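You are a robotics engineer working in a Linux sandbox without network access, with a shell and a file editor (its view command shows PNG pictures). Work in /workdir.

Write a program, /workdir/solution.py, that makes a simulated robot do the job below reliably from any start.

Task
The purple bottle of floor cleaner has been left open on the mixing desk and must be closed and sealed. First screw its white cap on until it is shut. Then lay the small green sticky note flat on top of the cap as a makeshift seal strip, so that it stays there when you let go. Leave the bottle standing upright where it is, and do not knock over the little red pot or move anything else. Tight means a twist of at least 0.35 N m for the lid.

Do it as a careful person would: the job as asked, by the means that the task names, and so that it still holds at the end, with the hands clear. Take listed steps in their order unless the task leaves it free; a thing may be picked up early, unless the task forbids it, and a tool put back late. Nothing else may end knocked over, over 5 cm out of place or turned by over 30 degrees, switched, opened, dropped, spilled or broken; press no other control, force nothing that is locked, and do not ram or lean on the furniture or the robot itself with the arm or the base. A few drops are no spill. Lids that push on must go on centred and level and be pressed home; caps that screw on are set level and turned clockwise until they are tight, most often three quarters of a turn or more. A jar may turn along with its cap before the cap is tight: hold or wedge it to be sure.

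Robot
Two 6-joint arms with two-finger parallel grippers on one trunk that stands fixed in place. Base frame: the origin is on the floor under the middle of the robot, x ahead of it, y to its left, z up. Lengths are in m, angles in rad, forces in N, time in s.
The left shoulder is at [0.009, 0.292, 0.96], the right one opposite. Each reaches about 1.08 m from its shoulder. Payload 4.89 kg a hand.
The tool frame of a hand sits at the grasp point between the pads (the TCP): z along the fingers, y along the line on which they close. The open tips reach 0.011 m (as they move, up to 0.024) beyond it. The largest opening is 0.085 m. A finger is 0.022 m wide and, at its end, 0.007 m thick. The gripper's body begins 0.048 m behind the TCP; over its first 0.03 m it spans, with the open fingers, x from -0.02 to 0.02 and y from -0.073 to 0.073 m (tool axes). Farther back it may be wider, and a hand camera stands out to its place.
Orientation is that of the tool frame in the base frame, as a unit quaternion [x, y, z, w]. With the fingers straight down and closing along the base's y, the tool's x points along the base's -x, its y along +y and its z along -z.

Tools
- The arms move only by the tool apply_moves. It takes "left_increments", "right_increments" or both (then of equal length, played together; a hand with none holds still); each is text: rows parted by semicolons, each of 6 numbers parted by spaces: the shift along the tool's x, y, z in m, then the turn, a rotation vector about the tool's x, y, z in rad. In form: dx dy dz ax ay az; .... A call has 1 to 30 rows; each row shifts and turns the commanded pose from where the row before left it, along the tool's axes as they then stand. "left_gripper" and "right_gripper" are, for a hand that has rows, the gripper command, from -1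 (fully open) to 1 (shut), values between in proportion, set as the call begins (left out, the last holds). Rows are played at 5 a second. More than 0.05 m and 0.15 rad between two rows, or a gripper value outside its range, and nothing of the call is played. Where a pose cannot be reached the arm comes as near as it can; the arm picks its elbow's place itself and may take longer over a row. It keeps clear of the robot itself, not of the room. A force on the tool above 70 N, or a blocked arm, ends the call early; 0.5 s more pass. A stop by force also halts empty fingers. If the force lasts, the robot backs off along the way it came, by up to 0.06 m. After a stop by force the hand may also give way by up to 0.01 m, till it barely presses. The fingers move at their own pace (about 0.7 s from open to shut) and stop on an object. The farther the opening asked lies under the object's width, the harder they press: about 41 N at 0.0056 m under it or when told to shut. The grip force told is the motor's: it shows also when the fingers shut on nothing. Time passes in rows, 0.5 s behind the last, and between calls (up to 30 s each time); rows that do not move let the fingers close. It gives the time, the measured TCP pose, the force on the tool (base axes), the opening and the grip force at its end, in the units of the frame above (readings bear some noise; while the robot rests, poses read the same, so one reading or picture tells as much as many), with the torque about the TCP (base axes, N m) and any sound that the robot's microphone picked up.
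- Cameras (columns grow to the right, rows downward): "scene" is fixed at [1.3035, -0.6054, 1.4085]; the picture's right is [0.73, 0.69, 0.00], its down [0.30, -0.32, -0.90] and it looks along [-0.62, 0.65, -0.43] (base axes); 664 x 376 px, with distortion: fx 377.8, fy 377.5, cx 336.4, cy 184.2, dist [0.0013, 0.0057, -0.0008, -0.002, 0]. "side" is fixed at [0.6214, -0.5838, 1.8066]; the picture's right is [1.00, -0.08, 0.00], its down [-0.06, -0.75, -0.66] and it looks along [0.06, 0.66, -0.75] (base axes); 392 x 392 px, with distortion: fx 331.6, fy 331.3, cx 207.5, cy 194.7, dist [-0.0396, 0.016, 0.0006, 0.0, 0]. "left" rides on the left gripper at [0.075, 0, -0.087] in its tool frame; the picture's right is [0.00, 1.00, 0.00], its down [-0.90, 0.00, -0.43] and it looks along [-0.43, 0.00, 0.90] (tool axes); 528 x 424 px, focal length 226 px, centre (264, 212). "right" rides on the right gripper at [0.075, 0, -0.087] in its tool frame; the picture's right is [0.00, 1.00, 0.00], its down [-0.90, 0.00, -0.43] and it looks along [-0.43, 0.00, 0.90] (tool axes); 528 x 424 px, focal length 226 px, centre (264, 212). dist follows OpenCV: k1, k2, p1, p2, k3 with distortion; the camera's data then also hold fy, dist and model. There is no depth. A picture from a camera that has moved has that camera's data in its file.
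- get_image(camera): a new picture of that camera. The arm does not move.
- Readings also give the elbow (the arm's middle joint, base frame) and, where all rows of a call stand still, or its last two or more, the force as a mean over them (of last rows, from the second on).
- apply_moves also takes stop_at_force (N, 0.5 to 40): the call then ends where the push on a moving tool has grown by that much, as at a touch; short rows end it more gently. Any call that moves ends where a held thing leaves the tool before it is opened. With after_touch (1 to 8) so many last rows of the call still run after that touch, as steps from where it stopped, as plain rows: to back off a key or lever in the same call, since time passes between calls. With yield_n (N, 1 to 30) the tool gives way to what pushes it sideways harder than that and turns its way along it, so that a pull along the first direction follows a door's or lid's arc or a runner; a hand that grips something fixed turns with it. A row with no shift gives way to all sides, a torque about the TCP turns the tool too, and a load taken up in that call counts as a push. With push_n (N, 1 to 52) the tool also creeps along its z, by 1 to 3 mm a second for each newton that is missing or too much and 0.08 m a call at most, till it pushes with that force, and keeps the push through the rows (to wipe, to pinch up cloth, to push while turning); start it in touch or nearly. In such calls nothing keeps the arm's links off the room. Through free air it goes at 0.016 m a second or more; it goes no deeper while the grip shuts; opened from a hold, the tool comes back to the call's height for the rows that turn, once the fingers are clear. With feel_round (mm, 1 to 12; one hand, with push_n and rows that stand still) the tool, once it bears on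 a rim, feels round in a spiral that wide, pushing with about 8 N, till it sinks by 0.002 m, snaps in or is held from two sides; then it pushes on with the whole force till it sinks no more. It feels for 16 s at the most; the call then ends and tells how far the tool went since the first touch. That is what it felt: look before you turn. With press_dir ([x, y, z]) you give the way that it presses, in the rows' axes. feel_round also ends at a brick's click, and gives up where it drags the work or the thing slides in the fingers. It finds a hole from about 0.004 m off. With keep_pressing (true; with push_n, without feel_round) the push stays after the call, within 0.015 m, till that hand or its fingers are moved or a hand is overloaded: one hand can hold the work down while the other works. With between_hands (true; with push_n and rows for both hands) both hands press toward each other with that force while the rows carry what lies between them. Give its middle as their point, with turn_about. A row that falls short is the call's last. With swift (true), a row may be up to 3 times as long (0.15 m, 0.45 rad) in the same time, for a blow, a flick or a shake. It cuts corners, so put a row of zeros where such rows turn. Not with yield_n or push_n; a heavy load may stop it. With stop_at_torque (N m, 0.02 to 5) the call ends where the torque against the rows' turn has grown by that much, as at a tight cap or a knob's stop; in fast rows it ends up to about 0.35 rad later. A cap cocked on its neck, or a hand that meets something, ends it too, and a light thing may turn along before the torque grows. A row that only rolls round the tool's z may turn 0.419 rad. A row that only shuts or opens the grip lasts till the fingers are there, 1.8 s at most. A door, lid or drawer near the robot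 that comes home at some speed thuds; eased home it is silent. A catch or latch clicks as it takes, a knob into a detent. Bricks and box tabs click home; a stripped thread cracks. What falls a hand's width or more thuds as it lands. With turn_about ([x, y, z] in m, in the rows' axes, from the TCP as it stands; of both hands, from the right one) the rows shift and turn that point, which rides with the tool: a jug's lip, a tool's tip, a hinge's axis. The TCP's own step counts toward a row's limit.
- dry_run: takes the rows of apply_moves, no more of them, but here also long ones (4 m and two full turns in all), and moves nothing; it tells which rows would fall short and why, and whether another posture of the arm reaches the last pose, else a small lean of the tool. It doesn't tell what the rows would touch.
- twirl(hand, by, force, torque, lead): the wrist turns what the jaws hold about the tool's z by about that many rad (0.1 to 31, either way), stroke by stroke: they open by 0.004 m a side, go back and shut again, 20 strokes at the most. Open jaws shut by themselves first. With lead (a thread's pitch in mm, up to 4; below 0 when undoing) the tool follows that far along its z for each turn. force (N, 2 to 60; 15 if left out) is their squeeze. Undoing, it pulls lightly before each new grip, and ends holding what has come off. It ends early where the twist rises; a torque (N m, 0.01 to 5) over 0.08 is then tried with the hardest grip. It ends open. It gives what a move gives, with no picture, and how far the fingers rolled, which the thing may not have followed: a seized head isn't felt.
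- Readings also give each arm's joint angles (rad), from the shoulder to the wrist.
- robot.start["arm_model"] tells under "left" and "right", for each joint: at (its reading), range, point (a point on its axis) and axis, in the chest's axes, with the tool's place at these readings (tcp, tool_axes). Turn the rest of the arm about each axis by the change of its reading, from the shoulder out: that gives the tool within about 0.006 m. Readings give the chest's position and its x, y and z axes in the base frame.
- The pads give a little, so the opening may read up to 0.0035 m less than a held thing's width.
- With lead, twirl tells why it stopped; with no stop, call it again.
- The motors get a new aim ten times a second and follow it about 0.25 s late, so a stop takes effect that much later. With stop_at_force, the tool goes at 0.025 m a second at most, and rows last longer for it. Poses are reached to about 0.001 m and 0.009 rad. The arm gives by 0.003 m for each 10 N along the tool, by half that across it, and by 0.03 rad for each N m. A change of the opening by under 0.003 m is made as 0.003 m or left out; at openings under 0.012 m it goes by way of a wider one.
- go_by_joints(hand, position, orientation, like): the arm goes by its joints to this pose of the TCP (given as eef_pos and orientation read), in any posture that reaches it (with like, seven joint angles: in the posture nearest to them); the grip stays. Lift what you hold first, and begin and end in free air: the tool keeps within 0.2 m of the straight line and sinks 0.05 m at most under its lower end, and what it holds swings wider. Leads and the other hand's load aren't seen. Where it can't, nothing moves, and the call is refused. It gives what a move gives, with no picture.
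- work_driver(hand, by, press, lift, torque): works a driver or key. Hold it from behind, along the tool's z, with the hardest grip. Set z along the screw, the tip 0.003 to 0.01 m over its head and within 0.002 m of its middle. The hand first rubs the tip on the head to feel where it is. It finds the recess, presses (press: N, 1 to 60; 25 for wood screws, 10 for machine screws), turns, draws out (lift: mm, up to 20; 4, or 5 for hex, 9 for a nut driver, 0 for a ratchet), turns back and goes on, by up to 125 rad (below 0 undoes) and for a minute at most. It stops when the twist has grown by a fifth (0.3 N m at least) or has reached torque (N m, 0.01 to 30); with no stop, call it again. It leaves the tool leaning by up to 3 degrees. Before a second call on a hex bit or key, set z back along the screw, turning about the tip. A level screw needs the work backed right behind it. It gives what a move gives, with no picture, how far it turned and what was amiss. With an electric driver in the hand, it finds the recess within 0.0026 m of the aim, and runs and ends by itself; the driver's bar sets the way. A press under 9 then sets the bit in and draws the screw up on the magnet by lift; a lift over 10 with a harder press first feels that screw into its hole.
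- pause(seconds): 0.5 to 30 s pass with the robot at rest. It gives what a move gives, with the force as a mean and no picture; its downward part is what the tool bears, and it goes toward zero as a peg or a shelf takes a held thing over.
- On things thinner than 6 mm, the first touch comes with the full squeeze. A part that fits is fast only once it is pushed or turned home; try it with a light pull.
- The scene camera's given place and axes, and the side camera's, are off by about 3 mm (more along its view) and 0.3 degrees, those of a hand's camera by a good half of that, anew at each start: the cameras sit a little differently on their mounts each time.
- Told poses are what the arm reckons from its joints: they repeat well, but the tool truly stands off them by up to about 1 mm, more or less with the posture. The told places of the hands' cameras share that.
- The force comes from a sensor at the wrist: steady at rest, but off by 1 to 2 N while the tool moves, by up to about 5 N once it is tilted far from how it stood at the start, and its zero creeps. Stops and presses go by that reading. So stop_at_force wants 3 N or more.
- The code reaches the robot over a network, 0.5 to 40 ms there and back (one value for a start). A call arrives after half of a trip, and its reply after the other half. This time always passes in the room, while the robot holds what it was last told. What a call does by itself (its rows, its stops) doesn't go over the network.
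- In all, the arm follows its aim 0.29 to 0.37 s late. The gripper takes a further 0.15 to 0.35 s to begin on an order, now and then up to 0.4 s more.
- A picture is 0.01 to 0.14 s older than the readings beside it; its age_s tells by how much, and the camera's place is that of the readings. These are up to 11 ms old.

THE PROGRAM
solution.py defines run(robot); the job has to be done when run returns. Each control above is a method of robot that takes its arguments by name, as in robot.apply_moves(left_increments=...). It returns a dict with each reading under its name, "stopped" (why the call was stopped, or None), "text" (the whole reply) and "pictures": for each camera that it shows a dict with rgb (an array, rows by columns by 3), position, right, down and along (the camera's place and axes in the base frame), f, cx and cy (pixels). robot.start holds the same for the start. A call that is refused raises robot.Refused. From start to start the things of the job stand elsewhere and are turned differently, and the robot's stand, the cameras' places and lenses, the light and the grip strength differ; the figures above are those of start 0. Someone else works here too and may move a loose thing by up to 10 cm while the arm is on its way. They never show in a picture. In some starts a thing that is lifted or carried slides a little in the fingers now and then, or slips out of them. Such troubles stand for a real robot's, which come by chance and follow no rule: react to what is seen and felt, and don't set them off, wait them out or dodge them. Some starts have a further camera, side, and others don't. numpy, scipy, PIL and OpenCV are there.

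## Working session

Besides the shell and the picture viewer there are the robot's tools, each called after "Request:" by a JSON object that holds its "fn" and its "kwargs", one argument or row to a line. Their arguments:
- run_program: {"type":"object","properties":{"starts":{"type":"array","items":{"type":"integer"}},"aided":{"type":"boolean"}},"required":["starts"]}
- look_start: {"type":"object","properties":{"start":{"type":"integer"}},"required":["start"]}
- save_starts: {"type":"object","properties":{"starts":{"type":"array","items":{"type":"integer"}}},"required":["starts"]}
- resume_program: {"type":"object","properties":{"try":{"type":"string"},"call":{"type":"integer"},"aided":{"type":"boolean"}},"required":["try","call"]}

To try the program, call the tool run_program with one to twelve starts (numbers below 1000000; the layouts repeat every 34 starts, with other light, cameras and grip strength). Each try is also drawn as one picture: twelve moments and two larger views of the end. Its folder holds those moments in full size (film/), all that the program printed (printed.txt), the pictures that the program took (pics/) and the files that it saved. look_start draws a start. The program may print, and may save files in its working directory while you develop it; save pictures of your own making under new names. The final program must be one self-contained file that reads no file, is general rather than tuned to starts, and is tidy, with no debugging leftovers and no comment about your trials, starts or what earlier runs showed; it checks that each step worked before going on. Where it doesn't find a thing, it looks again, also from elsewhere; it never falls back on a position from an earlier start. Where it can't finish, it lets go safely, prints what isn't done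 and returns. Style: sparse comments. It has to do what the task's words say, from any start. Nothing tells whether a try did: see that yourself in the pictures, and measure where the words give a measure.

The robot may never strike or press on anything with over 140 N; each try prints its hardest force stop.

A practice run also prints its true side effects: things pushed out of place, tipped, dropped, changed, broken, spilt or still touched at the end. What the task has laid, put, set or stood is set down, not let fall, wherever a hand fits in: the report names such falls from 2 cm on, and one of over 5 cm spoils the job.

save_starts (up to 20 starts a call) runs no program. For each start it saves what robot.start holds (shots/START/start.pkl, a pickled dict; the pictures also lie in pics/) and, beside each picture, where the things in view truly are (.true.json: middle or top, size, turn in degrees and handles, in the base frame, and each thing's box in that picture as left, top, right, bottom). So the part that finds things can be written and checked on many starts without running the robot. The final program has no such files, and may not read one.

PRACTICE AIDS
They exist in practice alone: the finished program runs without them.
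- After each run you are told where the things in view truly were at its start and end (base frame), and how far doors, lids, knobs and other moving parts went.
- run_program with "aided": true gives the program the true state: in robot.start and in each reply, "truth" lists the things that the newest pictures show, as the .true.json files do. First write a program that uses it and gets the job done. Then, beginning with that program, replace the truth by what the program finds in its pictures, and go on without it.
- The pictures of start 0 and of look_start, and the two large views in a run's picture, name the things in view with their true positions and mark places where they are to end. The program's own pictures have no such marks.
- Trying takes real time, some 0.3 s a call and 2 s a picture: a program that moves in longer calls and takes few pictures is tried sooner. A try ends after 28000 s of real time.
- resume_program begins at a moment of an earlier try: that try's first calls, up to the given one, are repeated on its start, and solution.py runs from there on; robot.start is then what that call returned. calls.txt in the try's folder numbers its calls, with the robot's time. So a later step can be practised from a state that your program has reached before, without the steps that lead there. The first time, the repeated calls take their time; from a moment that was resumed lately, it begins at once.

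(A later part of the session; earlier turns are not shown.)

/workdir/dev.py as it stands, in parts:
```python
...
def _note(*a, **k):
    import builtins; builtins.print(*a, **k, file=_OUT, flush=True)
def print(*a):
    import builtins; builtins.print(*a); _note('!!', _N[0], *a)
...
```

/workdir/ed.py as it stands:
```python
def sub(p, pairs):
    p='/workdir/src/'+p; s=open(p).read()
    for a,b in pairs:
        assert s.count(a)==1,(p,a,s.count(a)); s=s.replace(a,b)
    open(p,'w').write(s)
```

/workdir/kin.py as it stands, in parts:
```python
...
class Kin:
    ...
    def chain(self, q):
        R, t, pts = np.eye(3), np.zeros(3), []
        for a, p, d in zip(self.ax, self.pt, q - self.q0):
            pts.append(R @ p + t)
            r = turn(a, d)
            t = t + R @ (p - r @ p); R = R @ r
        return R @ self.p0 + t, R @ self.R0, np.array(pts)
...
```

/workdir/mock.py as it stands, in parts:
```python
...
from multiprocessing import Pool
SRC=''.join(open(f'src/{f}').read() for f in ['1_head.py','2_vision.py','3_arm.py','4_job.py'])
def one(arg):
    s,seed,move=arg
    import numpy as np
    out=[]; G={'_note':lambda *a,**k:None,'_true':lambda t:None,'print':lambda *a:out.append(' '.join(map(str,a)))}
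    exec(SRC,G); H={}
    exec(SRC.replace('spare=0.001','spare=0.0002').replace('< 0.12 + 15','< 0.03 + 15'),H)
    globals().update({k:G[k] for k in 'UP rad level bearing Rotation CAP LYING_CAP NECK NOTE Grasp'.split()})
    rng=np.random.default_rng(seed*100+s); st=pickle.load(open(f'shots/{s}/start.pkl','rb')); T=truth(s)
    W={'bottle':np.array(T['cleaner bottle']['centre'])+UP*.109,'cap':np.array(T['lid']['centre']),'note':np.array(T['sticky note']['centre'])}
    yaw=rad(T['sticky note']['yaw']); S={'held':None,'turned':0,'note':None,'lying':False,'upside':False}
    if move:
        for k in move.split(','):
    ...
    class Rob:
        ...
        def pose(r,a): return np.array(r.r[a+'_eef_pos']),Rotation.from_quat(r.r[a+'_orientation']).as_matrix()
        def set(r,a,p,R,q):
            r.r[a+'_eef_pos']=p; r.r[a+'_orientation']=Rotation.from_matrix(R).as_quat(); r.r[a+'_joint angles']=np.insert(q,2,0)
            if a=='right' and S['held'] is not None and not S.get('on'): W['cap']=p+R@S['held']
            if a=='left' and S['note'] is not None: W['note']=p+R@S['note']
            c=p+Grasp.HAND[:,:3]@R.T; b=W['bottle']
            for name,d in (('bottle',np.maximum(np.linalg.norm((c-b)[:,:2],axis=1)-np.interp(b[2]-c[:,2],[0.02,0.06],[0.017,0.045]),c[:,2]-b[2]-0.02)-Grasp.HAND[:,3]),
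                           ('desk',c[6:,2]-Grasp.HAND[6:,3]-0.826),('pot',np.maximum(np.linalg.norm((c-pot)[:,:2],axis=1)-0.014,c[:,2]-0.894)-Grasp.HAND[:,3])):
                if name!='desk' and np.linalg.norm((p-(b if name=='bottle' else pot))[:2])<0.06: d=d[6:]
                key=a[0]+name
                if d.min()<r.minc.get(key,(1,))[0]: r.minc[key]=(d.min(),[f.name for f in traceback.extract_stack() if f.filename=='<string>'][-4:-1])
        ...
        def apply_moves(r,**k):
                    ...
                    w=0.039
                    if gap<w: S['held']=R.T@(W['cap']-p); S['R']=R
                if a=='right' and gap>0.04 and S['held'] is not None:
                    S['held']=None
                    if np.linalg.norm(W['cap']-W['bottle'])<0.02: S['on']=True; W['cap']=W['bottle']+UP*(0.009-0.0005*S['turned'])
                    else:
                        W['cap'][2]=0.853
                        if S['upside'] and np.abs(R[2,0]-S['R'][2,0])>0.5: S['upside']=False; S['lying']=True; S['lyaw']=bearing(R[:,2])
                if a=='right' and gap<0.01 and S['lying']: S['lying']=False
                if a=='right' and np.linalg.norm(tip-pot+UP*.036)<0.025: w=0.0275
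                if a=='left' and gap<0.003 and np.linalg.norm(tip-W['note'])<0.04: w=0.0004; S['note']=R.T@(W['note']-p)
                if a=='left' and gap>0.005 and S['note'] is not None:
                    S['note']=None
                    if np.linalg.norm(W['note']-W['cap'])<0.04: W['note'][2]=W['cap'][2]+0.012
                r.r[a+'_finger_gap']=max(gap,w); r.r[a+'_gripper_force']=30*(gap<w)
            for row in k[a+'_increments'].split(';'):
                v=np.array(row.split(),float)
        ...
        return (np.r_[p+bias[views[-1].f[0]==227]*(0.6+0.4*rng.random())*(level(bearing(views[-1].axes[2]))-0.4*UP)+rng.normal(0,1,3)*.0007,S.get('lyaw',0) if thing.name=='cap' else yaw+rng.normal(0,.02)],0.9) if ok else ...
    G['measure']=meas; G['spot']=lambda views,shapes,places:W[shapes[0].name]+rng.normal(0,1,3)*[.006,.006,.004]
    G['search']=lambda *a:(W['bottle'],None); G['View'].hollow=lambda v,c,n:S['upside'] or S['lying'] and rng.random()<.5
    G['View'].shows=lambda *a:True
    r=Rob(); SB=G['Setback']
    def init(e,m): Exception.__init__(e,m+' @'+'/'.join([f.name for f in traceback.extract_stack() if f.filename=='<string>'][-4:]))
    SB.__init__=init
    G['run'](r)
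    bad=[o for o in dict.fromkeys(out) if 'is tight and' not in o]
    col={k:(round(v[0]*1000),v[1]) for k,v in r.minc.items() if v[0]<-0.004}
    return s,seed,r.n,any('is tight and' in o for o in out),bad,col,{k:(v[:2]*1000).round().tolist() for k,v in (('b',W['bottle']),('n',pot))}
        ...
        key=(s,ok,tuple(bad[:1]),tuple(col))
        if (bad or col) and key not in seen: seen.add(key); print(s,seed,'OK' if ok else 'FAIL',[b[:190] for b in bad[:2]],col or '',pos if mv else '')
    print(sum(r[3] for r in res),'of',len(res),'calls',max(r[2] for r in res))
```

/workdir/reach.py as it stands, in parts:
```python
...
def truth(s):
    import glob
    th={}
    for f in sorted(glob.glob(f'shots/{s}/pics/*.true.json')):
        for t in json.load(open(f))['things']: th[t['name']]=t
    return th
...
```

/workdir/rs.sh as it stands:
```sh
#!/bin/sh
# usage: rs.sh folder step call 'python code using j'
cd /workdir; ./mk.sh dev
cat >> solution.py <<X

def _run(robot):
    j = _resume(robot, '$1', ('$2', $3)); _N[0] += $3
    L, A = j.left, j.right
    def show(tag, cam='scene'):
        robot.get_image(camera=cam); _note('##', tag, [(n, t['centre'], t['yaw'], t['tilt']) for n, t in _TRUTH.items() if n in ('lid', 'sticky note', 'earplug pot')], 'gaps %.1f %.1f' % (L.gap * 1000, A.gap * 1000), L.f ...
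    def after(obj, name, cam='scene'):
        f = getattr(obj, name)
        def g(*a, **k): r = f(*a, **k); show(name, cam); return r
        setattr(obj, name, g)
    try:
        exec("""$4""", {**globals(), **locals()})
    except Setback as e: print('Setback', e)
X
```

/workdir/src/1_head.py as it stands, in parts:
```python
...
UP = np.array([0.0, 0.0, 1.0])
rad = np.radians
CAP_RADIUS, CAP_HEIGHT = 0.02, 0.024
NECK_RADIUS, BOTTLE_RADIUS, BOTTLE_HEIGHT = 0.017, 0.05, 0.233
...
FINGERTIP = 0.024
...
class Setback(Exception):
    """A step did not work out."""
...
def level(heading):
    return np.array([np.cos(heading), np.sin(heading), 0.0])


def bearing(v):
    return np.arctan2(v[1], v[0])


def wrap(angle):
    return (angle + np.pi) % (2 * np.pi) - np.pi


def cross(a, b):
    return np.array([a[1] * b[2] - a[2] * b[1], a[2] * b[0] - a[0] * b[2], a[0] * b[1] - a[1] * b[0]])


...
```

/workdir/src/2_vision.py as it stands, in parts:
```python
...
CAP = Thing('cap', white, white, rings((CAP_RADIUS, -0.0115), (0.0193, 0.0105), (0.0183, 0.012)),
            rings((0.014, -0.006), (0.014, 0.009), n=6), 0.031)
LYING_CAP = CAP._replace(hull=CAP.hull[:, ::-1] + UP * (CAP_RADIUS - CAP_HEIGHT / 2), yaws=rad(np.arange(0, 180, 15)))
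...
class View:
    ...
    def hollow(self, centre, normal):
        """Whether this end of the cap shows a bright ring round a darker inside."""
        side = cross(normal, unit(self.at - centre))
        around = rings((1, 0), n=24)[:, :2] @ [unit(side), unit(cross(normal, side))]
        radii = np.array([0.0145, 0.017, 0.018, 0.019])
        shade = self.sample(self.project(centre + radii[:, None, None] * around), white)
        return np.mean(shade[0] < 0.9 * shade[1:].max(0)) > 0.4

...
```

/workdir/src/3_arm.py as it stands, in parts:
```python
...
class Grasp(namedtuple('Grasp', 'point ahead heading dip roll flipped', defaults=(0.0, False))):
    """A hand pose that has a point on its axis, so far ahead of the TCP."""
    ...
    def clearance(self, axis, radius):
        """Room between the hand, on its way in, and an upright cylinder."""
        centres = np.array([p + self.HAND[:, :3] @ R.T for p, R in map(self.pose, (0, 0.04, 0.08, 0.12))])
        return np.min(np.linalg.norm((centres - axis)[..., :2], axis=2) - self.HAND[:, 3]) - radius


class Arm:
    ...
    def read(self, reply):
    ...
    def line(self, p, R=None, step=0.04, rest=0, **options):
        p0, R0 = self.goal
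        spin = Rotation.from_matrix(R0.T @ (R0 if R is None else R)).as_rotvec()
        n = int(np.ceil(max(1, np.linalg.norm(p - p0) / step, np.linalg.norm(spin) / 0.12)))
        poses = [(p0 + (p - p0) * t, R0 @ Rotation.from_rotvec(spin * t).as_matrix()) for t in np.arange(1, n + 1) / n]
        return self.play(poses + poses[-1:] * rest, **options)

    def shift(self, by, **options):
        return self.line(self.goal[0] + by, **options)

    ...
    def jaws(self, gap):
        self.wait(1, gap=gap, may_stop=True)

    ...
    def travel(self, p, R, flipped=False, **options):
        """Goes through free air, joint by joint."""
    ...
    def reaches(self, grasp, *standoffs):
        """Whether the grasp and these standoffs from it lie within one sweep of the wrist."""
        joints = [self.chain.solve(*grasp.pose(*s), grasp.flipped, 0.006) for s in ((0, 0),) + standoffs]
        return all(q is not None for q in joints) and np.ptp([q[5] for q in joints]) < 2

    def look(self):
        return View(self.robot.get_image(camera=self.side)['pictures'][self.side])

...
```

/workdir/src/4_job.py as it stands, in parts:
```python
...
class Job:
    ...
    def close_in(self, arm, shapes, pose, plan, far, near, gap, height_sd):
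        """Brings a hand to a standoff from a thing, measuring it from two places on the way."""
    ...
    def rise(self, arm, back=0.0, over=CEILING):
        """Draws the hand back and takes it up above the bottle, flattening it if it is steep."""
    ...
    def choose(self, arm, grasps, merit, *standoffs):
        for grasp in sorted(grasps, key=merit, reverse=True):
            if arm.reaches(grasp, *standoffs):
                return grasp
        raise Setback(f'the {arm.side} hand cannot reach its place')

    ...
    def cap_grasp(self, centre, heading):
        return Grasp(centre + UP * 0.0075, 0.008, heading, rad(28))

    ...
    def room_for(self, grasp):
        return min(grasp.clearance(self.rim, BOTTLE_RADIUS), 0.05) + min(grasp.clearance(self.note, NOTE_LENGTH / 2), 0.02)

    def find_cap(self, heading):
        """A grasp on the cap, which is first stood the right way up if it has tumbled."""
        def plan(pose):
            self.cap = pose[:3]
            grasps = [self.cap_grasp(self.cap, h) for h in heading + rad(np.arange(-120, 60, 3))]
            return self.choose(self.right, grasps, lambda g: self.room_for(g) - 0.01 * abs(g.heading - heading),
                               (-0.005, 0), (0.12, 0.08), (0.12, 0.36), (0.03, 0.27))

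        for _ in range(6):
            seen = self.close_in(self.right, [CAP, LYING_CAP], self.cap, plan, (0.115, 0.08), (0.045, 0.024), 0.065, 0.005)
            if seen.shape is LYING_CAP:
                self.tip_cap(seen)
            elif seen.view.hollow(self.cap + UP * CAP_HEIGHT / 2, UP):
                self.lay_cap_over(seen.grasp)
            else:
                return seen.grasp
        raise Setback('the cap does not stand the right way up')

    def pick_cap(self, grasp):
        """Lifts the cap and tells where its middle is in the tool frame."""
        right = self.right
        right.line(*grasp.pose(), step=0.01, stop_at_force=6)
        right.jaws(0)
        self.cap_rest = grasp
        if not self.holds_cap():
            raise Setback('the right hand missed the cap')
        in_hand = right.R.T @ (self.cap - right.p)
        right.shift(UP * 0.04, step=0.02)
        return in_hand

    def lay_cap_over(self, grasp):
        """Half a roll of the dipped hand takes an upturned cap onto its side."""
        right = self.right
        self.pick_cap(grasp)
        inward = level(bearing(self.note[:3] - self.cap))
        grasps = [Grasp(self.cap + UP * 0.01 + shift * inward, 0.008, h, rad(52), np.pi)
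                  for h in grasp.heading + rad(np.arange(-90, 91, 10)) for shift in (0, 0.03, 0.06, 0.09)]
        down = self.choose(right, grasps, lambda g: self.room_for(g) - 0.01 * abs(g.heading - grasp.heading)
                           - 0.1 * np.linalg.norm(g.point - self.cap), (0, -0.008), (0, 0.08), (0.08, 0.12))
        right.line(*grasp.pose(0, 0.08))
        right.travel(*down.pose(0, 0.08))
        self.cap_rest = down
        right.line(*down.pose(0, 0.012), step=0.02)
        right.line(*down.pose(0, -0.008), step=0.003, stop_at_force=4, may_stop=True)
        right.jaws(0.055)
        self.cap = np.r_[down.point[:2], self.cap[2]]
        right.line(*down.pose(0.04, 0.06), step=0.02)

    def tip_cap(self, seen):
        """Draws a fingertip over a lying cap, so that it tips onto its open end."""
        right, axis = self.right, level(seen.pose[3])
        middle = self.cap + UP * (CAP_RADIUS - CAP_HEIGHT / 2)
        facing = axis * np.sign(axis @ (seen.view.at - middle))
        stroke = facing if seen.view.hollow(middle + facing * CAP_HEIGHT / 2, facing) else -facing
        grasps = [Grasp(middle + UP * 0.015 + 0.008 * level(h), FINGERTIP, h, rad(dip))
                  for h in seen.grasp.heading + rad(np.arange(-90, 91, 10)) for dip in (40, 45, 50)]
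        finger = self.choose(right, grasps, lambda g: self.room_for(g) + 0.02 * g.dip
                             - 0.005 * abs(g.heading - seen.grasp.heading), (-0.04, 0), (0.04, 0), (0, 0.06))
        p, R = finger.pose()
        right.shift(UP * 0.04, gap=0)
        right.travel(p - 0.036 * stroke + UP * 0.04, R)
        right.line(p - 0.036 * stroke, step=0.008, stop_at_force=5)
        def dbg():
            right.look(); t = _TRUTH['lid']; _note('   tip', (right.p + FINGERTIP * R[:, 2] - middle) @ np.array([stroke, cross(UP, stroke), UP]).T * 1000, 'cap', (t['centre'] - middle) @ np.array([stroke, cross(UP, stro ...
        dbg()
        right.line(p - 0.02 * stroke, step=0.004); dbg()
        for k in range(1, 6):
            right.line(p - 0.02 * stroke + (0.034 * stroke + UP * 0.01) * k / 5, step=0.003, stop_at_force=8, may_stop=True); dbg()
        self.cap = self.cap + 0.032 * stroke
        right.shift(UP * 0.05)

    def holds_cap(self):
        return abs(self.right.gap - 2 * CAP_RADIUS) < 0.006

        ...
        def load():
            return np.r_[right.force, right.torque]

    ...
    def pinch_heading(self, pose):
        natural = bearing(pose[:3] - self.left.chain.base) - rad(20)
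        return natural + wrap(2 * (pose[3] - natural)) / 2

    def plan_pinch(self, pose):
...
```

View /workdir/v/s.png

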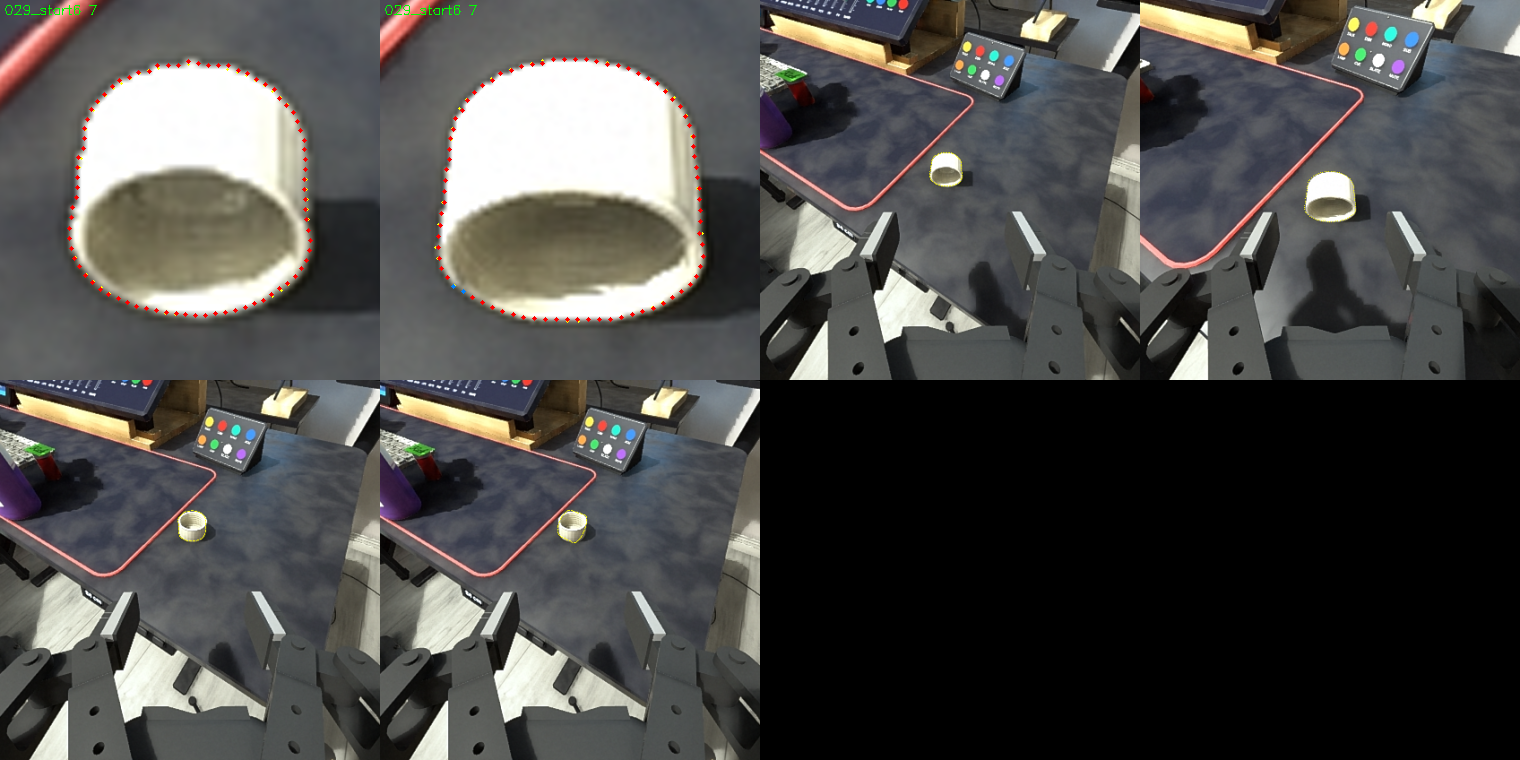

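```bash
cd /workdir && python - <<'E'
from ed import sub
s=open('src/4_job.py').read()
a=s.index("    def find_cap(self"); b=s.index("    def pick_cap(self")
s=s[:a]+'''    def find_cap(self, heading):
        """A grasp on the cap, which is first stood the right way up if it has tumbled."""
        def plan(pose):
            self.cap = pose[:3]
            grasps = [self.cap_grasp(self.cap, h) for h in heading + rad(np.arange(-120, 90, 3))]
            return self.choose(self.right, grasps, lambda g: self.room_for(g) - 0.01 * abs(g.heading - heading),
                               (-0.005, 0), (0.12, 0.08), (0.12, 0.36), (0.03, 0.27))

        end_on = False
        for _ in range(8):
            seen = self.close_in(self.right, [CAP, LYING_CAP], self.cap, plan, (0.115, 0.08), (0.045, 0.024), 0.065, 0.005)
            if seen.shape is CAP:
                if not seen.view.hollow(self.cap + UP * CAP_HEIGHT / 2, UP):
                    return seen.grasp
                heading, end_on = self.lay_cap_over(seen.grasp), True
            elif end_on or abs(np.cos(seen.pose[3] - seen.grasp.heading)) > 0.6:
                self.tip_cap(seen)
            else:
                heading, end_on = nearest_way(seen.pose[3], bearing(self.cap - self.right.chain.base)), True
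        raise Setback('the cap does not stand the right way up')

'''+s[b:]
a=s.index("    def lay_cap_over(self"); b=s.index("    def holds_cap(self")
s=s[:a]+'''    def lay_cap_over(self, grasp):
        """Half a roll of the dipped hand takes an upturned cap onto its side. Tells the heading of its axis."""
        right = self.right
        self.pick_cap(grasp)
        inward, wanted = level(bearing(self.note[:3] - self.cap)), bearing(self.cap - right.chain.base) - rad(25)
        grasps = [Grasp(self.cap + UP * 0.01 + shift * inward, 0.008, h, rad(52), np.pi)
                  for h in wanted + rad(np.arange(-20, 101, 10)) for shift in (0, 0.03, 0.06, 0.09)]
        down = self.choose(right, grasps, lambda g: self.room_for(g) - 0.02 * abs(g.heading - wanted)
                           - 0.1 * np.linalg.norm(g.point - self.cap), (0, -0.008), (0, 0.08), (0.08, 0.12))
        right.line(*grasp.pose(0, 0.08))
        self.swing(right, down, 0.08)
        self.cap_rest = down
        right.line(*down.pose(0, 0.012), step=0.02)
        right.line(*down.pose(0, -0.008), step=0.003, stop_at_force=4, may_stop=True)
        right.jaws(0.055)
        self.cap = np.r_[down.point[:2], self.cap[2]]
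        right.line(*down.pose(0.04, 0.06), step=0.02)
        return down.heading

    def tip_cap(self, seen):
        """Sweeps the side of a fingertip up the closed end of a lying cap, so that it tips onto its open end."""
        right, axis = self.right, level(seen.pose[3])
        middle = self.cap + UP * (CAP_RADIUS - CAP_HEIGHT / 2)
        facing = axis * np.sign(axis @ (seen.view.at - middle))
        stroke = facing if seen.view.hollow(middle + facing * CAP_HEIGHT / 2, facing) else -facing
        grasps = [Grasp(middle - 0.032 * stroke + UP * 0.01 + 0.006 * level(h), FINGERTIP, h, rad(32))
                  for h in rad(np.arange(-90, 150, 5))]
        finger = self.choose(right, grasps, lambda g: self.room_for(g) - 0.04 * abs(level(g.heading) @ axis),
                             (-0.02, 0.03), (0, 0.06))
        p, R = finger.pose()
        right.shift(UP * 0.03, gap=0)
        self.swing(right, finger, 0.06)
        right.line(p, step=0.008, stop_at_force=5)
        for along, up in ((0.009, 0.002), (0.024, 0.015), (0.052, 0.02)):
            right.line(p + along * stroke + up * UP, step=0.003, stop_at_force=8)
            right.look(); t = _TRUTH['lid']; _note('   tip', 'cap', (t['centre'] - middle) @ np.array([stroke, cross(UP, stroke), UP]).T * 1000, t['tilt'], right.force)
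        self.cap = self.cap + 0.032 * stroke
        right.shift(UP * 0.03)

    def swing(self, arm, grasp, up):
        """Takes the hand above a grasp nearby, over the top of the bottle if that is in the way."""
        headings = np.linspace(bearing(arm.R[:, 2]), grasp.heading, 8)
        if min(grasp._replace(heading=h).clearance(self.rim, BOTTLE_RADIUS) for h in headings) < 0.02:
            self.rise(arm)
            arm.travel(*grasp.pose(0.08, self.ceiling - grasp.point[2]))
        arm.travel(*grasp.pose(0, up))

'''+s[b:]
open('src/4_job.py','w').write(s)
sub('1_head.py',[("def cross(a, b):",'''def nearest_way(axis, heading):
    """The one of an axis's two headings that is nearer to this heading."""
    return heading + wrap(2 * (axis - heading)) / 2


def cross(a, b):''')])
sub('4_job.py',[("""        natural = bearing(pose[:3] - self.left.chain.base) - rad(20)
        return natural + wrap(2 * (pose[3] - natural)) / 2
""","""        return nearest_way(pose[3], bearing(pose[:3] - self.left.chain.base) - rad(20))
""")])
s=open('mock.py').read()
s=s.replace("G={'_note'","G={'_TRUTH':{'lid':{'centre':np.zeros(3),'tilt':0}},'_note'")
open('mock.py','w').write(s)
E
python mock.py all 2 upside; python mock.py all 2 upside,cap
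```

```text
0 0 OK ["OOR right q[-0.08  1.47  0.09  1.72  0.57  1.75] None ['put_cap_on', 'find_cap', 'tip_cap', 'line']", 'Setback: the right hand fell short of its place @find_cap/tip_cap/line/play']  {'b': [987.0, 63.0], 'n': [806.0, 113.0]}
0 1 OK ["OOR right q[-0.07  1.46  0.13  1.88  0.59  1.92] None ['put_cap_on', 'find_cap', 'tip_cap', 'line']", 'Setback: the right hand fell short of its place @find_cap/tip_cap/line/play']  {'b': [987.0, 63.0], 'n': [806.0, 113.0]}
1 1 OK ["OOR right q[-0.04  1.38  0.16  1.34  0.57  1.33] None ['find_cap', 'tip_cap', 'shift', 'line']", 'Setback: the right hand fell short of its place @tip_cap/shift/line/play']  {'b': [871.0, 58.0], 'n': [700.0, 148.0]}
2 1 OK ["OOR right q[-0.08  1.48  0.08  1.85  0.59  1.91] None ['put_cap_on', 'find_cap', 'tip_cap', 'line']", 'Setback: the right hand fell short of its place @find_cap/tip_cap/line/play']  {'b': [1015.0, 39.0], 'n': [806.0, 113.0]}
3 0 OK ["OOR right q[-0.08  1.39  0.16  1.42  0.56  1.42] None ['put_cap_on', 'find_cap', 'tip_cap', 'line']", 'Setback: the right hand fell short of its place @find_cap/tip_cap/line/play']  {'b': [804.0, 19.0], 'n': [735.0, 113.0]}
7 0 OK ["OOR right q[-0.07  1.49  0.08  1.87  0.59  1.92] None ['put_cap_on', 'find_cap', 'tip_cap', 'line']", 'Setback: the right hand fell short of its place @find_cap/tip_cap/line/play']  {'b': [895.0, 163.0], 'n': [806.0, 113.0]}
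7 1 OK ["OOR right q[-0.07  1.45  0.14  1.88  0.59  1.91] None ['put_cap_on', 'find_cap', 'tip_cap', 'line']", 'Setback: the right hand fell short of its place @find_cap/tip_cap/line/play']  {'b': [895.0, 163.0], 'n': [806.0, 113.0]}
10 1 OK ["OOR right q[-0.08  1.43  0.08  1.24  0.58  1.26] None ['put_cap_on', 'find_cap', 'tip_cap', 'line']", 'Setback: the right hand fell short of its place @find_cap/tip_cap/line/play']  {'b': [847.0, 3.0], 'n': [735.0, 113.0]}
15 0 OK ["OOR right q[-0.07  1.47  0.13  1.89  0.59  1.92] None ['put_cap_on', 'find_cap', 'tip_cap', 'line']", 'Setback: the right hand fell short of its place @find_cap/tip_cap/line/play']  {'b': [960.0, -57.0], 'n': [806.0, 113.0]}
15 1 OK ['Setback: the right hand cannot reach its place @find_cap/lay_cap_over/swing/travel', "OOR right q[-0.11  1.38  0.14  1.1   0.62  1.07] None ['put_cap_on', 'find_cap', 'tip_cap', 'line']"]  {'b': [960.0, -57.0], 'n': [806.0, 113.0]}
16 0 OK ["OOR right q[-0.04  1.46  0.09  1.61  0.56  1.66] None ['put_cap_on', 'find_cap', 'tip_cap', 'line']", 'Setback: the right hand fell short of its place @find_cap/tip_cap/line/play']  {'b': [946.0, 102.0], 'n': [771.0, 149.0]}
17 0 OK ["OOR right q[-0.12  1.41  0.17  1.66  0.56  1.67] None ['put_cap_on', 'find_cap', 'tip_cap', 'line']", "OOR right q[-0.12  1.41  0.17  1.66  0.56  1.67] None ['find_cap', 'tip_cap', 'shift', 'line']"]  {'b': [839.0, 110.0], 'n': [771.0, 78.0]}
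18 1 OK ["OOR right q[-0.07  1.48  0.1   1.88  0.59  1.92] None ['put_cap_on', 'find_cap', 'tip_cap', 'line']", 'Setback: the right hand fell short of its place @find_cap/tip_cap/line/play']  {'b': [910.0, 67.0], 'n': [806.0, 113.0]}
22 1 OK ["OOR right q[-0.09  1.42  0.08  1.23  0.58  1.25] None ['put_cap_on', 'find_cap', 'tip_cap', 'line']", 'Setback: the right hand fell short of its place @find_cap/tip_cap/line/play']  {'b': [805.0, -46.0], 'n': [735.0, 113.0]}
26 0 OK ["OOR right q[-0.12  1.41  0.16  1.51  0.56  1.51] None ['put_cap_on', 'find_cap', 'tip_cap', 'line']", 'Setback: the right hand fell short of its place @find_cap/tip_cap/line/play']  {'b': [806.0, -72.0], 'n': [771.0, 78.0]}
26 1 OK ["OOR right q[-0.11  1.44  0.1   1.5   0.56  1.52] None ['put_cap_on', 'find_cap', 'tip_cap', 'line']", 'Setback: the right hand fell short of its place @find_cap/tip_cap/line/play']  {'b': [806.0, -72.0], 'n': [771.0, 78.0]}
28 0 OK ["OOR right q[-0.11  1.46  0.06  1.47  0.56  1.52] None ['put_cap_on', 'find_cap', 'tip_cap', 'line']", 'Setback: the right hand fell short of its place @find_cap/tip_cap/line/play']  {'b': [832.0, -4.0], 'n': [771.0, 78.0]}
28 1 OK ["OOR right q[-0.12  1.43  0.12  1.49  0.56  1.51] None ['put_cap_on', 'find_cap', 'tip_cap', 'line']", 'Setback: the right hand fell short of its place @find_cap/tip_cap/line/play']  {'b': [832.0, -4.0], 'n': [771.0, 78.0]}
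29 0 OK ["OOR right q[-0.04  1.43  0.14  1.64  0.56  1.66] None ['put_cap_on', 'find_cap', 'tip_cap', 'line']", 'Setback: the right hand fell short of its place @find_cap/tip_cap/line/play']  {'b': [856.0, 6.0], 'n': [771.0, 149.0]}
29 1 OK ["OOR right q[-0.05  1.44  0.12  1.62  0.56  1.64] None ['put_cap_on', 'find_cap', 'tip_cap', 'line']", 'Setback: the right hand fell short of its place @find_cap/tip_cap/line/play']  {'b': [856.0, 6.0], 'n': [771.0, 149.0]}
30 1 OK ["OOR right q[-0.11  1.45  0.06  1.48  0.56  1.54] None ['put_cap_on', 'find_cap', 'tip_cap', 'line']", 'Setback: the right hand fell short of its place @find_cap/tip_cap/line/play']  {'b': [889.0, -109.0], 'n': [771.0, 78.0]}
68 of 68 calls 299
0 0 OK ["OOR right q[-0.13  1.44  0.11  1.62  0.56  1.65] None ['put_cap_on', 'find_cap', 'tip_cap', 'line']", 'Setback: the right hand fell short of its place @find_cap/tip_cap/line/play']  {'b': [987.0, 63.0], 'n': [806.0, 113.0]}
1 1 OK ["OOR right q[-0.02  1.46  0.06  1.47  0.56  1.52] None ['put_cap_on', 'find_cap', 'tip_cap', 'line']", 'Setback: the right hand fell short of its place @find_cap/tip_cap/line/play']  {'b': [871.0, 58.0], 'n': [700.0, 148.0]}
2 0 OK ["OOR right q[-0.03  1.47  0.11  1.8   0.57  1.84] None ['put_cap_on', 'find_cap', 'tip_cap', 'line']", 'Setback: the right hand fell short of its place @find_cap/tip_cap/line/play']  {'b': [1015.0, 39.0], 'n': [806.0, 113.0]}
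2 1 OK ["OOR right q[-0.14  1.46  0.1   1.76  0.57  1.8 ] None ['put_cap_on', 'find_cap', 'tip_cap', 'line']", 'Setback: the right hand fell short of its place @find_cap/tip_cap/line/play']  {'b': [1015.0, 39.0], 'n': [806.0, 113.0]}
3 1 OK ["OOR right q[-0.04  1.39  0.14  1.21  0.59  1.19] None ['put_cap_on', 'find_cap', 'tip_cap', 'line']", 'Setback: the right hand fell short of its place @find_cap/tip_cap/line/play']  {'b': [804.0, 19.0], 'n': [735.0, 113.0]}
5 0 OK ["OOR right q[-0.14  1.45  0.11  1.61  0.56  1.63] None ['put_cap_on', 'find_cap', 'tip_cap', 'line']", 'Setback: the right hand fell short of its place @find_cap/tip_cap/line/play']  {'b': [897.0, -51.0], 'n': [735.0, 113.0]}
8 0 OK ["OOR right q[-0.09  1.46  0.09  1.69  0.56  1.73] None ['put_cap_on', 'find_cap', 'tip_cap', 'line']", 'Setback: the right hand fell short of its place @find_cap/tip_cap/line/play']  {'b': [880.0, -34.0], 'n': [735.0, 113.0]}
8 1 OK ["OOR right q[-0.11  1.46  0.11  1.67  0.56  1.7 ] None ['put_cap_on', 'find_cap', 'tip_cap', 'line']", 'Setback: the right hand fell short of its place @find_cap/tip_cap/line/play']  {'b': [880.0, -34.0], 'n': [735.0, 113.0]}
9 0 OK ["OOR right q[-0.09  1.45  0.12  1.57  0.56  1.57] None ['put_cap_on', 'find_cap', 'tip_cap', 'line']", 'Setback: the right hand fell short of its place @find_cap/tip_cap/line/play']  {'b': [794.0, 25.0], 'n': [735.0, 113.0]}
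10 0 OK ["OOR right q[-0.07  1.43  0.13  1.59  0.56  1.61] None ['put_cap_on', 'find_cap', 'tip_cap', 'line']", 'Setback: the right hand fell short of its place @find_cap/tip_cap/line/play']  {'b': [847.0, 3.0], 'n': [735.0, 113.0]}
10 1 OK ["OOR right q[-0.07  1.47  0.1   1.75  0.57  1.78] None ['put_cap_on', 'find_cap', 'tip_cap', 'line']", 'Setback: the right hand fell short of its place @find_cap/tip_cap/line/play']  {'b': [847.0, 3.0], 'n': [735.0, 113.0]}
11 0 OK ["OOR right q[0.   1.43 0.1  1.4  0.56 1.41] None ['put_cap_on', 'find_cap', 'tip_cap', 'line']", 'Setback: the right hand fell short of its place @find_cap/tip_cap/line/play']  {'b': [721.0, 15.0], 'n': [700.0, 149.0]}
11 1 OK ["OOR right q[-0.    1.42  0.11  1.39  0.56  1.41] None ['put_cap_on', 'find_cap', 'tip_cap', 'line']", 'Setback: the right hand fell short of its place @find_cap/tip_cap/line/play']  {'b': [721.0, 15.0], 'n': [700.0, 149.0]}
12 0 OK [] {'rbottle': (-58, ['find_cap', 'tip_cap', 'line'])} {'b': [858.0, -54.0], 'n': [735.0, 113.0]}
13 1 OK ["OOR right q[-0.06  1.42  0.16  1.62  0.56  1.62] None ['put_cap_on', 'find_cap', 'tip_cap', 'line']", 'Setback: the right hand fell short of its place @find_cap/tip_cap/line/play']  {'b': [795.0, 26.0], 'n': [735.0, 113.0]}
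14 0 OK ["OOR right q[-0.1   1.46  0.09  1.67  0.56  1.71] None ['put_cap_on', 'find_cap', 'tip_cap', 'line']", 'Setback: the right hand fell short of its place @find_cap/tip_cap/line/play']  {'b': [810.0, 151.0], 'n': [735.0, 113.0]}
15 1 OK ["OOR right q[-0.15  1.4   0.1   1.15  0.6   1.15] None ['put_cap_on', 'find_cap', 'tip_cap', 'line']", 'Setback: the right hand fell short of its place @find_cap/tip_cap/line/play']  {'b': [960.0, -57.0], 'n': [806.0, 113.0]}
17 0 OK ["OOR right q[-0.13  1.47  0.09  1.63  0.56  1.66] None ['put_cap_on', 'find_cap', 'tip_cap', 'line']", 'Setback: the right hand fell short of its place @find_cap/tip_cap/line/play']  {'b': [839.0, 110.0], 'n': [771.0, 78.0]}
22 0 OK ["OOR right q[-0.03  1.4   0.09  1.18  0.59  1.2 ] None ['put_cap_on', 'find_cap', 'tip_cap', 'line']", 'Setback: the right hand fell short of its place @find_cap/tip_cap/line/play']  {'b': [805.0, -46.0], 'n': [735.0, 113.0]}
26 0 OK ["OOR right q[-0.14  1.38  0.13  1.18  0.6   1.16] None ['put_cap_on', 'find_cap', 'tip_cap', 'line']", 'Setback: the right hand fell short of its place @find_cap/tip_cap/line/play']  {'b': [806.0, -72.0], 'n': [771.0, 78.0]}
28 0 OK ["OOR right q[-0.15  1.42  0.15  1.47  0.56  1.45] None ['put_cap_on', 'find_cap', 'tip_cap', 'line']", 'Setback: the right hand fell short of its place @find_cap/tip_cap/line/play']  {'b': [832.0, -4.0], 'n': [771.0, 78.0]}
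29 0 OK ["OOR right q[-0.07  1.43  0.05  1.24  0.58  1.28] None ['put_cap_on', 'find_cap', 'tip_cap', 'line']", 'Setback: the right hand fell short of its place @find_cap/tip_cap/line/play']  {'b': [856.0, 6.0], 'n': [771.0, 149.0]}
30 0 OK ['Setback: the right hand cannot reach its place @find_cap/lay_cap_over/swing/travel', "OOR right q[-0.14  1.37  0.11  0.83  0.73  0.78] None ['put_cap_on', 'find_cap', 'tip_cap', 'line']"]  {'b': [889.0, -109.0], 'n': [771.0, 78.0]}
32 0 OK ["OOR right q[-0.01  1.43  0.16  1.71  0.56  1.71] None ['put_cap_on', 'find_cap', 'tip_cap', 'line']", 'Setback: the right hand fell short of its place @find_cap/tip_cap/line/play']  {'b': [807.0, -5.0], 'n': [735.0, 113.0]}
33 1 OK ["OOR right q[-0.01  1.43  0.14  1.56  0.56  1.55] None ['put_cap_on', 'find_cap', 'tip_cap', 'line']", 'Setback: the right hand fell short of its place @find_cap/tip_cap/line/play']  {'b': [918.0, 75.0], 'n': [700.0, 148.0]}
68 of 68 calls 299
```

```bash
cd /workdir && python - <<'E'
from ed import sub
sub('4_job.py',[("(0, -0.008), (0, 0.08), (0.08, 0.12))","(0, -0.008), (0, 0.08), (0.12, 0.36))"),
("arm.travel(*grasp.pose(0.08, self.ceiling - grasp.point[2]))","arm.travel(*grasp.pose(0.12, self.ceiling - grasp.point[2]))"),
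("""        grasps = [Grasp(middle - 0.032 * stroke + UP * 0.01 + 0.006 * level(h), FINGERTIP, h, rad(32))
                  for h in rad(np.arange(-90, 150, 5))]
        finger = self.choose(right, grasps, lambda g: self.room_for(g) - 0.04 * abs(level(g.heading) @ axis),
                             (-0.02, 0.03), (0, 0.06))
""","""
        def at(heading, along):
            return Grasp(middle + along * stroke + UP * 0.01 + 0.006 * level(heading), FINGERTIP, heading, rad(30))

        def merit(g):
            return min(self.room_for(g), self.room_for(at(g.heading, 0.02))) - 0.04 * abs(level(g.heading) @ axis)

        grasps = [at(h, -0.032) for h in rad(np.arange(-90, 150, 5)) if right.reaches(at(h, 0.02), (0, 0.05))]
        finger = self.choose(right, grasps, merit, (0, 0.06), (0.12, 0.36))
""")])
s=open('mock.py').read()
s=s.replace("if (bad or col) and key not in seen:","if (bad or col) and key not in seen and len(seen)<9:").replace("'calls',max","'clean',sum(not(r[4] or r[5]) for r in res),'calls',max")
s=s.replace("if a=='right' and gap<0.01 and S['lying']: S['lying']=False","if a=='right' and gap<0.01 and S['lying']: S['tip']=1")
s=s.replace("            if a=='left' and S['note'] is not None: W","            if a=='right' and S.get('tip') and p[2]<0.89: S['lying']=False; S['tip']=0; S['ang']=np.degrees(np.arccos(abs(np.cos(bearing(R[:,2])-S['lyaw']))))\n            if a=='left' and S['note'] is not None: W")
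s=s.replace("    bad=[o for","    if S.get('ang',90)<50: out.append('tip angle %.0f'%S['ang'])\n    bad=[o for")
open('mock.py','w').write(s)
E
python mock.py all 2 upside; python mock.py all 2 upside,cap
```

```text
4 0 OK ['tip angle 12']  {'b': [805.0, 83.0], 'n': [700.0, 148.0]}
5 0 OK ['tip angle 18']  {'b': [897.0, -51.0], 'n': [735.0, 113.0]}
8 0 OK ['tip angle 8']  {'b': [880.0, -34.0], 'n': [735.0, 113.0]}
10 0 OK ['tip angle 48']  {'b': [847.0, 3.0], 'n': [735.0, 113.0]}
12 0 OK ['tip angle 13']  {'b': [858.0, -54.0], 'n': [735.0, 113.0]}
14 0 OK ['tip angle 14']  {'b': [810.0, 151.0], 'n': [735.0, 113.0]}
14 1 OK ['tip angle 23']  {'b': [810.0, 151.0], 'n': [735.0, 113.0]}
15 0 OK ['tip angle 19']  {'b': [960.0, -57.0], 'n': [806.0, 113.0]}
16 0 OK ['tip angle 21']  {'b': [946.0, 102.0], 'n': [771.0, 149.0]}
68 of 68 clean 32 calls 313
0 0 OK ['tip angle 17']  {'b': [987.0, 63.0], 'n': [806.0, 113.0]}
1 0 OK ['tip angle 8']  {'b': [871.0, 58.0], 'n': [700.0, 148.0]}
2 0 OK ['tip angle 41']  {'b': [1015.0, 39.0], 'n': [806.0, 113.0]}
2 1 OK ['tip angle 27']  {'b': [1015.0, 39.0], 'n': [806.0, 113.0]}
3 0 OK ['tip angle 47']  {'b': [804.0, 19.0], 'n': [735.0, 113.0]}
5 0 OK ['tip angle 47']  {'b': [897.0, -51.0], 'n': [735.0, 113.0]}
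5 1 OK ['tip angle 11']  {'b': [897.0, -51.0], 'n': [735.0, 113.0]}
6 0 OK ['tip angle 14']  {'b': [689.0, 31.0], 'n': [735.0, 113.0]}
7 0 OK ['tip angle 23']  {'b': [895.0, 163.0], 'n': [806.0, 113.0]}
68 of 68 clean 19 calls 297
```

```bash
cd /workdir && cat > t11.py <<'E'
import pickle,time
from reach import truth
exec(''.join(open(f'src/{f}').read() for f in ['1_head.py','2_vision.py','3_arm.py','4_job.py']))
class R: pass
for s in (0,3,1):
    r=R(); r.start=pickle.load(open(f'shots/{s}/start.pkl','rb')); T=truth(s); j=Job(r)
    cap=np.array(T['lid']['centre']); print(s,cap,'bearing %.0f'%np.degrees(bearing(cap-j.right.chain.base)))
    for sh in ((0,0),(-.06,0.06),(-.06,0),(-.1,0.03)):
        c=cap+[*sh,0.015]; out=f'{sh} '
        for name,ah,dip,roll,so in (('tip',.024,30,0,((0,.05),)),('tip',.024,30,0,((.12,.36),)),('tip',.024,22,0,((0,.05),)),('tip',.024,70,0,((0,.05),)),('lay',.008,52,np.pi,((0,.08),)),('lay',.008,52,np.pi,((0.12,.36),)),('lay',.008,42,np.pi,((0,.08),))):
            ok=[h for h in range(-120,180,5) if j.right.reaches(Grasp(c,ah,rad(h),rad(dip),roll),*so)]
            out+=f' | {name}{dip} {ok[:1]+ok[-1:]}'
        print(out)
E
python t11.py
```

```text
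0 [ 1.032 -0.141  0.853] bearing 16
(0, 0)  | tip30 [-35, 75] | tip30 [-30, 65] | tip22 [-30, 75] | tip70 [] | lay52 [-20, 55] | lay52 [-15, 45] | lay42 [-30, 65]
(-0.06, 0.06)  | tip30 [-45, 85] | tip30 [-35, 75] | tip22 [-40, 90] | tip70 [-10, 50] | lay52 [-35, 75] | lay52 [-20, 60] | lay42 [-40, 80]
(-0.06, 0)  | tip30 [-55, 85] | tip30 [-40, 70] | tip22 [-55, 90] | tip70 [-30, 65] | lay52 [-45, 80] | lay52 [-30, 60] | lay42 [-50, 85]
(-0.1, 0.03)  | tip30 [-60, 95] | tip30 [-40, 80] | tip22 [-60, 95] | tip70 [-45, 85] | lay52 [-55, 90] | lay52 [-30, 70] | lay42 [-55, 95]
3 [ 0.962 -0.141  0.853] bearing 17
(0, 0)  | tip30 [-55, 90] | tip30 [-40, 75] | tip22 [-55, 90] | tip70 [-35, 70] | lay52 [-50, 85] | lay52 [-30, 65] | lay42 [-55, 85]
(-0.06, 0.06)  | tip30 [-60, 100] | tip30 [-40, 80] | tip22 [-60, 100] | tip70 [-55, 100] | lay52 [-60, 100] | lay52 [-30, 75] | lay42 [-60, 100]
(-0.06, 0)  | tip30 [-70, 100] | tip30 [-50, 80] | tip22 [-70, 100] | tip70 [-70, 105] | lay52 [-70, 105] | lay52 [-40, 75] | lay42 [-70, 100]
(-0.1, 0.03)  | tip30 [-70, 110] | tip30 [-50, 85] | tip22 [-70, 105] | tip70 [-85, 125] | lay52 [-75, 115] | lay52 [-40, 80] | lay42 [-75, 110]
1 [ 0.926 -0.106  0.853] bearing 20
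(0, 0)  | tip30 [-60, 95] | tip30 [-40, 80] | tip22 [-60, 95] | tip70 [-50, 90] | lay52 [-55, 95] | lay52 [-30, 70] | lay42 [-60, 95]
(-0.06, 0.06)  | tip30 [-60, 105] | tip30 [-40, 85] | tip22 [-60, 105] | tip70 [-65, 110] | lay52 [-60, 110] | lay52 [-35, 80] | lay42 [-60, 110]
(-0.06, 0)  | tip30 [-70, 110] | tip30 [-45, 85] | tip22 [-70, 105] | tip70 [-80, 120] | lay52 [-75, 115] | lay52 [-40, 80] | lay42 [-70, 110]
(-0.1, 0.03)  | tip30 [-70, 115] | tip30 [-50, 90] | tip22 [-70, 115] | tip70 [-95, 140] | lay52 [-80, 125] | lay52 [-40, 90] | lay42 [-75, 120]
```

```bash
cd /workdir && python - <<'E'
s=open('mock.py').read()
s=s.replace("S.get('tip') and p[2]<0.89","S.get('tip') and p[2]<0.889 and np.linalg.norm((p-W['cap'])[:2])<0.05 and R[2,2]<-0.48")
open('mock.py','w').write(s)
E
python mock.py all 2 upside; python mock.py all 2 upside,cap; ./rs.sh 029_start6 tip_cap 151 "
j.turned = 0
for i in range(3):
    try:
        g = j.find_cap(j.seat_heading()); show('done', 'right'); break
    except Setback as e:
        print('Setback', e); j.set_cap_aside()
"
```

```text
4 0 OK ['tip angle 12']  {'b': [805.0, 83.0], 'n': [700.0, 148.0]}
5 0 OK ['tip angle 18']  {'b': [897.0, -51.0], 'n': [735.0, 113.0]}
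8 0 OK ['tip angle 8']  {'b': [880.0, -34.0], 'n': [735.0, 113.0]}
10 0 OK ['tip angle 48']  {'b': [847.0, 3.0], 'n': [735.0, 113.0]}
12 0 OK ['tip angle 13']  {'b': [858.0, -54.0], 'n': [735.0, 113.0]}
14 0 OK ['tip angle 16']  {'b': [810.0, 151.0], 'n': [735.0, 113.0]}
14 1 OK ['tip angle 24']  {'b': [810.0, 151.0], 'n': [735.0, 113.0]}
15 0 OK ['tip angle 19']  {'b': [960.0, -57.0], 'n': [806.0, 113.0]}
16 0 OK ['tip angle 21']  {'b': [946.0, 102.0], 'n': [771.0, 149.0]}
68 of 68 clean 34 calls 313
0 0 OK ['tip angle 17']  {'b': [987.0, 63.0], 'n': [806.0, 113.0]}
1 0 OK ['tip angle 8']  {'b': [871.0, 58.0], 'n': [700.0, 148.0]}
2 0 OK ['tip angle 41']  {'b': [1015.0, 39.0], 'n': [806.0, 113.0]}
3 0 OK ['tip angle 47']  {'b': [804.0, 19.0], 'n': [735.0, 113.0]}
5 0 OK ['tip angle 47']  {'b': [897.0, -51.0], 'n': [735.0, 113.0]}
5 1 OK ['tip angle 11']  {'b': [897.0, -51.0], 'n': [735.0, 113.0]}
6 0 OK ['tip angle 14']  {'b': [689.0, 31.0], 'n': [735.0, 113.0]}
7 0 OK ['tip angle 24']  {'b': [895.0, 163.0], 'n': [806.0, 113.0]}
8 0 OK ['tip angle 39']  {'b': [880.0, -34.0], 'n': [735.0, 113.0]}
68 of 68 clean 20 calls 297
```

Request:
{"fn": "resume_program", "kwargs": {
  "try": "029_start6",
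  "call": 151,
  "aided": true
}}

```text
start 6: the program ran to its end; ended at 384 s after 67 calls; force stops 0; side effects: floor cleaner is still touched; picture: runs/032_start6/film.png
truly, at the start (base frame, m): cleaner bottle middle [0.689, 0.031, 0.968], turned 127.0 degrees; sticky note middle [0.735, 0.113, 0.894], turned -45.0 degrees; lid middle [0.962, -0.141, 0.853], turned -45.0 degrees
truly, at the end (base frame, m): cleaner bottle middle [0.69, 0.032, 0.968], turned 130.0 degrees; sticky note middle [0.735, 0.114, 0.894], turned -45.0 degrees; lid middle [0.953, -0.101, 0.853], turned 175.0 degrees; earplug pot middle [0.735, 0.114, 0.869], turned -45.0 degrees; keypad mute button middle [1.091, 0.056, 0.875], slid to -0.0 (shut 0.0, open 0.003); keypad slate button middle [1.073, 0.082, 0.875], slid to -0.0 (shut 0.0, open 0.003); keypad cue button middle [1.055, 0.108, 0.875], slid to -0.0 (shut 0.0, open 0.003); keypad sub button middle [1.108, 0.068, 0.902], slid to -0.0 (shut 0.0, open 0.003); keypad mono button middle [1.09, 0.094, 0.902], slid to -0.0 (shut 0.0, open 0.003); keypad lamp button middle [1.036, 0.134, 0.875], slid to -0.0 (shut 0.0, open 0.003); keypad dim button middle [1.072, 0.12, 0.902], slid to -0.0 (shut 0.0, open 0.003); desk mat middle [0.633, 0.261, 0.842], turned -45.0 degrees; talkback keypad middle [1.087, 0.111, 0.881], turned -55.0 degrees; keypad talk button middle [1.053, 0.146, 0.902], slid to -0.0 (shut 0.0, open 0.003); computer keyboard middle [0.572, 0.294, 0.851], turned -45.0 degrees; standing desk middle [0.728, 0.359, 0.798], slid to -0.0 (shut 0.0, open 0.3)
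truly, parts that move: desk up button slides from 0 (shut) to 3 (open) mm: -0 at the start, -0 to -0 on the way, -0 at the end; keypad lamp button slides from 0 (shut) to 3 (open) mm: -0 at the start, -0 to -0 on the way, -0 at the end; standing desk slides from 0 (shut) to 300 (open) mm: -0 at the start, -0 to -0 on the way, -0 at the end; keypad talk button slides from 0 (shut) to 3 (open) mm: -0 at the start, -0 to -0 on the way, -0 at the end; desk stand button slides from 0 (shut) to 3 (open) mm: -0 at the start, -0 to -0 on the way, -0 at the end; keypad cue button slides from 0 (shut) to 3 (open) mm: -0 at the start, -0 to -0 on the way, -0 at the end; keypad dim button slides from 0 (shut) to 3 (open) mm: -0 at the start, -0 to -0 on the way, -0 at the end; keypad slate button slides from 0 (shut) to 3 (open) mm: -0 at the start, -0 to -0 on the way, -0 at the end
```

```bash
cd /workdir && grep -v "lying q" runs/032_start6/dev.txt | cut -c1-170
```

```text
> find_cap c152 t267 Lgap 54.4 Rgap 65.5 FL [1.1 2.9 8.1] FR [-1.5 -3.1  1.3]
   0 c157 cap1 q0.84 err [ 4.2  0.  -1.6] tilt 90 y-15 b130.0
   2 c159 cap2 q0.56 err [ 3.8 -0.4 -1.7] tilt 90 y-15 b130.0
> tip_cap c159 t280 Lgap 54.4 Rgap 65.5 FL [0.9 2.9 8. ] FR [-1.9 -2.9  1.1]
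   tip cap [-33.7   8.  -11.8] 180 [-2.4 -2.3  1. ]
   tip cap [-33.7   8.  -11.8] 180 [-2.  -2.8  0.4]
   tip cap [-33.7   8.  -11.8] 180 [-2.1 -2.2  0.6]
   4 c175 cap1 q1.00 err [-0.2  0.4  5.1] tilt 180 y-84 b130.0
   6 c180 cap1 q1.00 err [-0.6 -0.1  5.9] tilt 180 y-84 b130.0
   8 c182 cap2 q0.95 err [-0.7 -0.4  5.6] tilt 180 y-84 b130.0
> lay_cap_over c182 t318 Lgap 54.4 Rgap 65.5 FL [1.3 3.1 8.4] FR [-2.3 -3.2  1.2]
   10 c197 cap1 q0.88 err [ 2.3 -1.3 -0.2] tilt 90 y103 b130.0
   12 c199 cap2 q0.63 err [ 2.9 -1.9 -1.1] tilt 90 y103 b130.0
> tip_cap c199 t355 Lgap 54.4 Rgap 64.9 FL [0.7 3.4 8.5] FR [-1.  -2.5  0.8]
   tip cap [ 3.1 -0.5 -1.6] 78 [-0.2 -2.1  6. ]
   tip cap [ 5.7  1.9 -1.6] 72 [-2.2 -2.8  1. ]
   tip cap [ 27.8  -0.3 -11.6] 0 [-2.  -2.9  1. ]
   14 c215 cap1 q1.00 err [-3.  -0.5  4.3] tilt 0 y175 b130.0
   16 c217 cap2 q1.00 err [-1.9 -0.9  3.6] tilt 0 y175 b130.0
## done [('sticky note', [0.735, 0.114, 0.894], -45.0, 0), ('lid', [0.953, -0.101, 0.853], 175.0, 0), ('earplug pot', [0.735, 0.114, 0.869], -45.0, 0)] gaps 54.4 64.9 [0.
```

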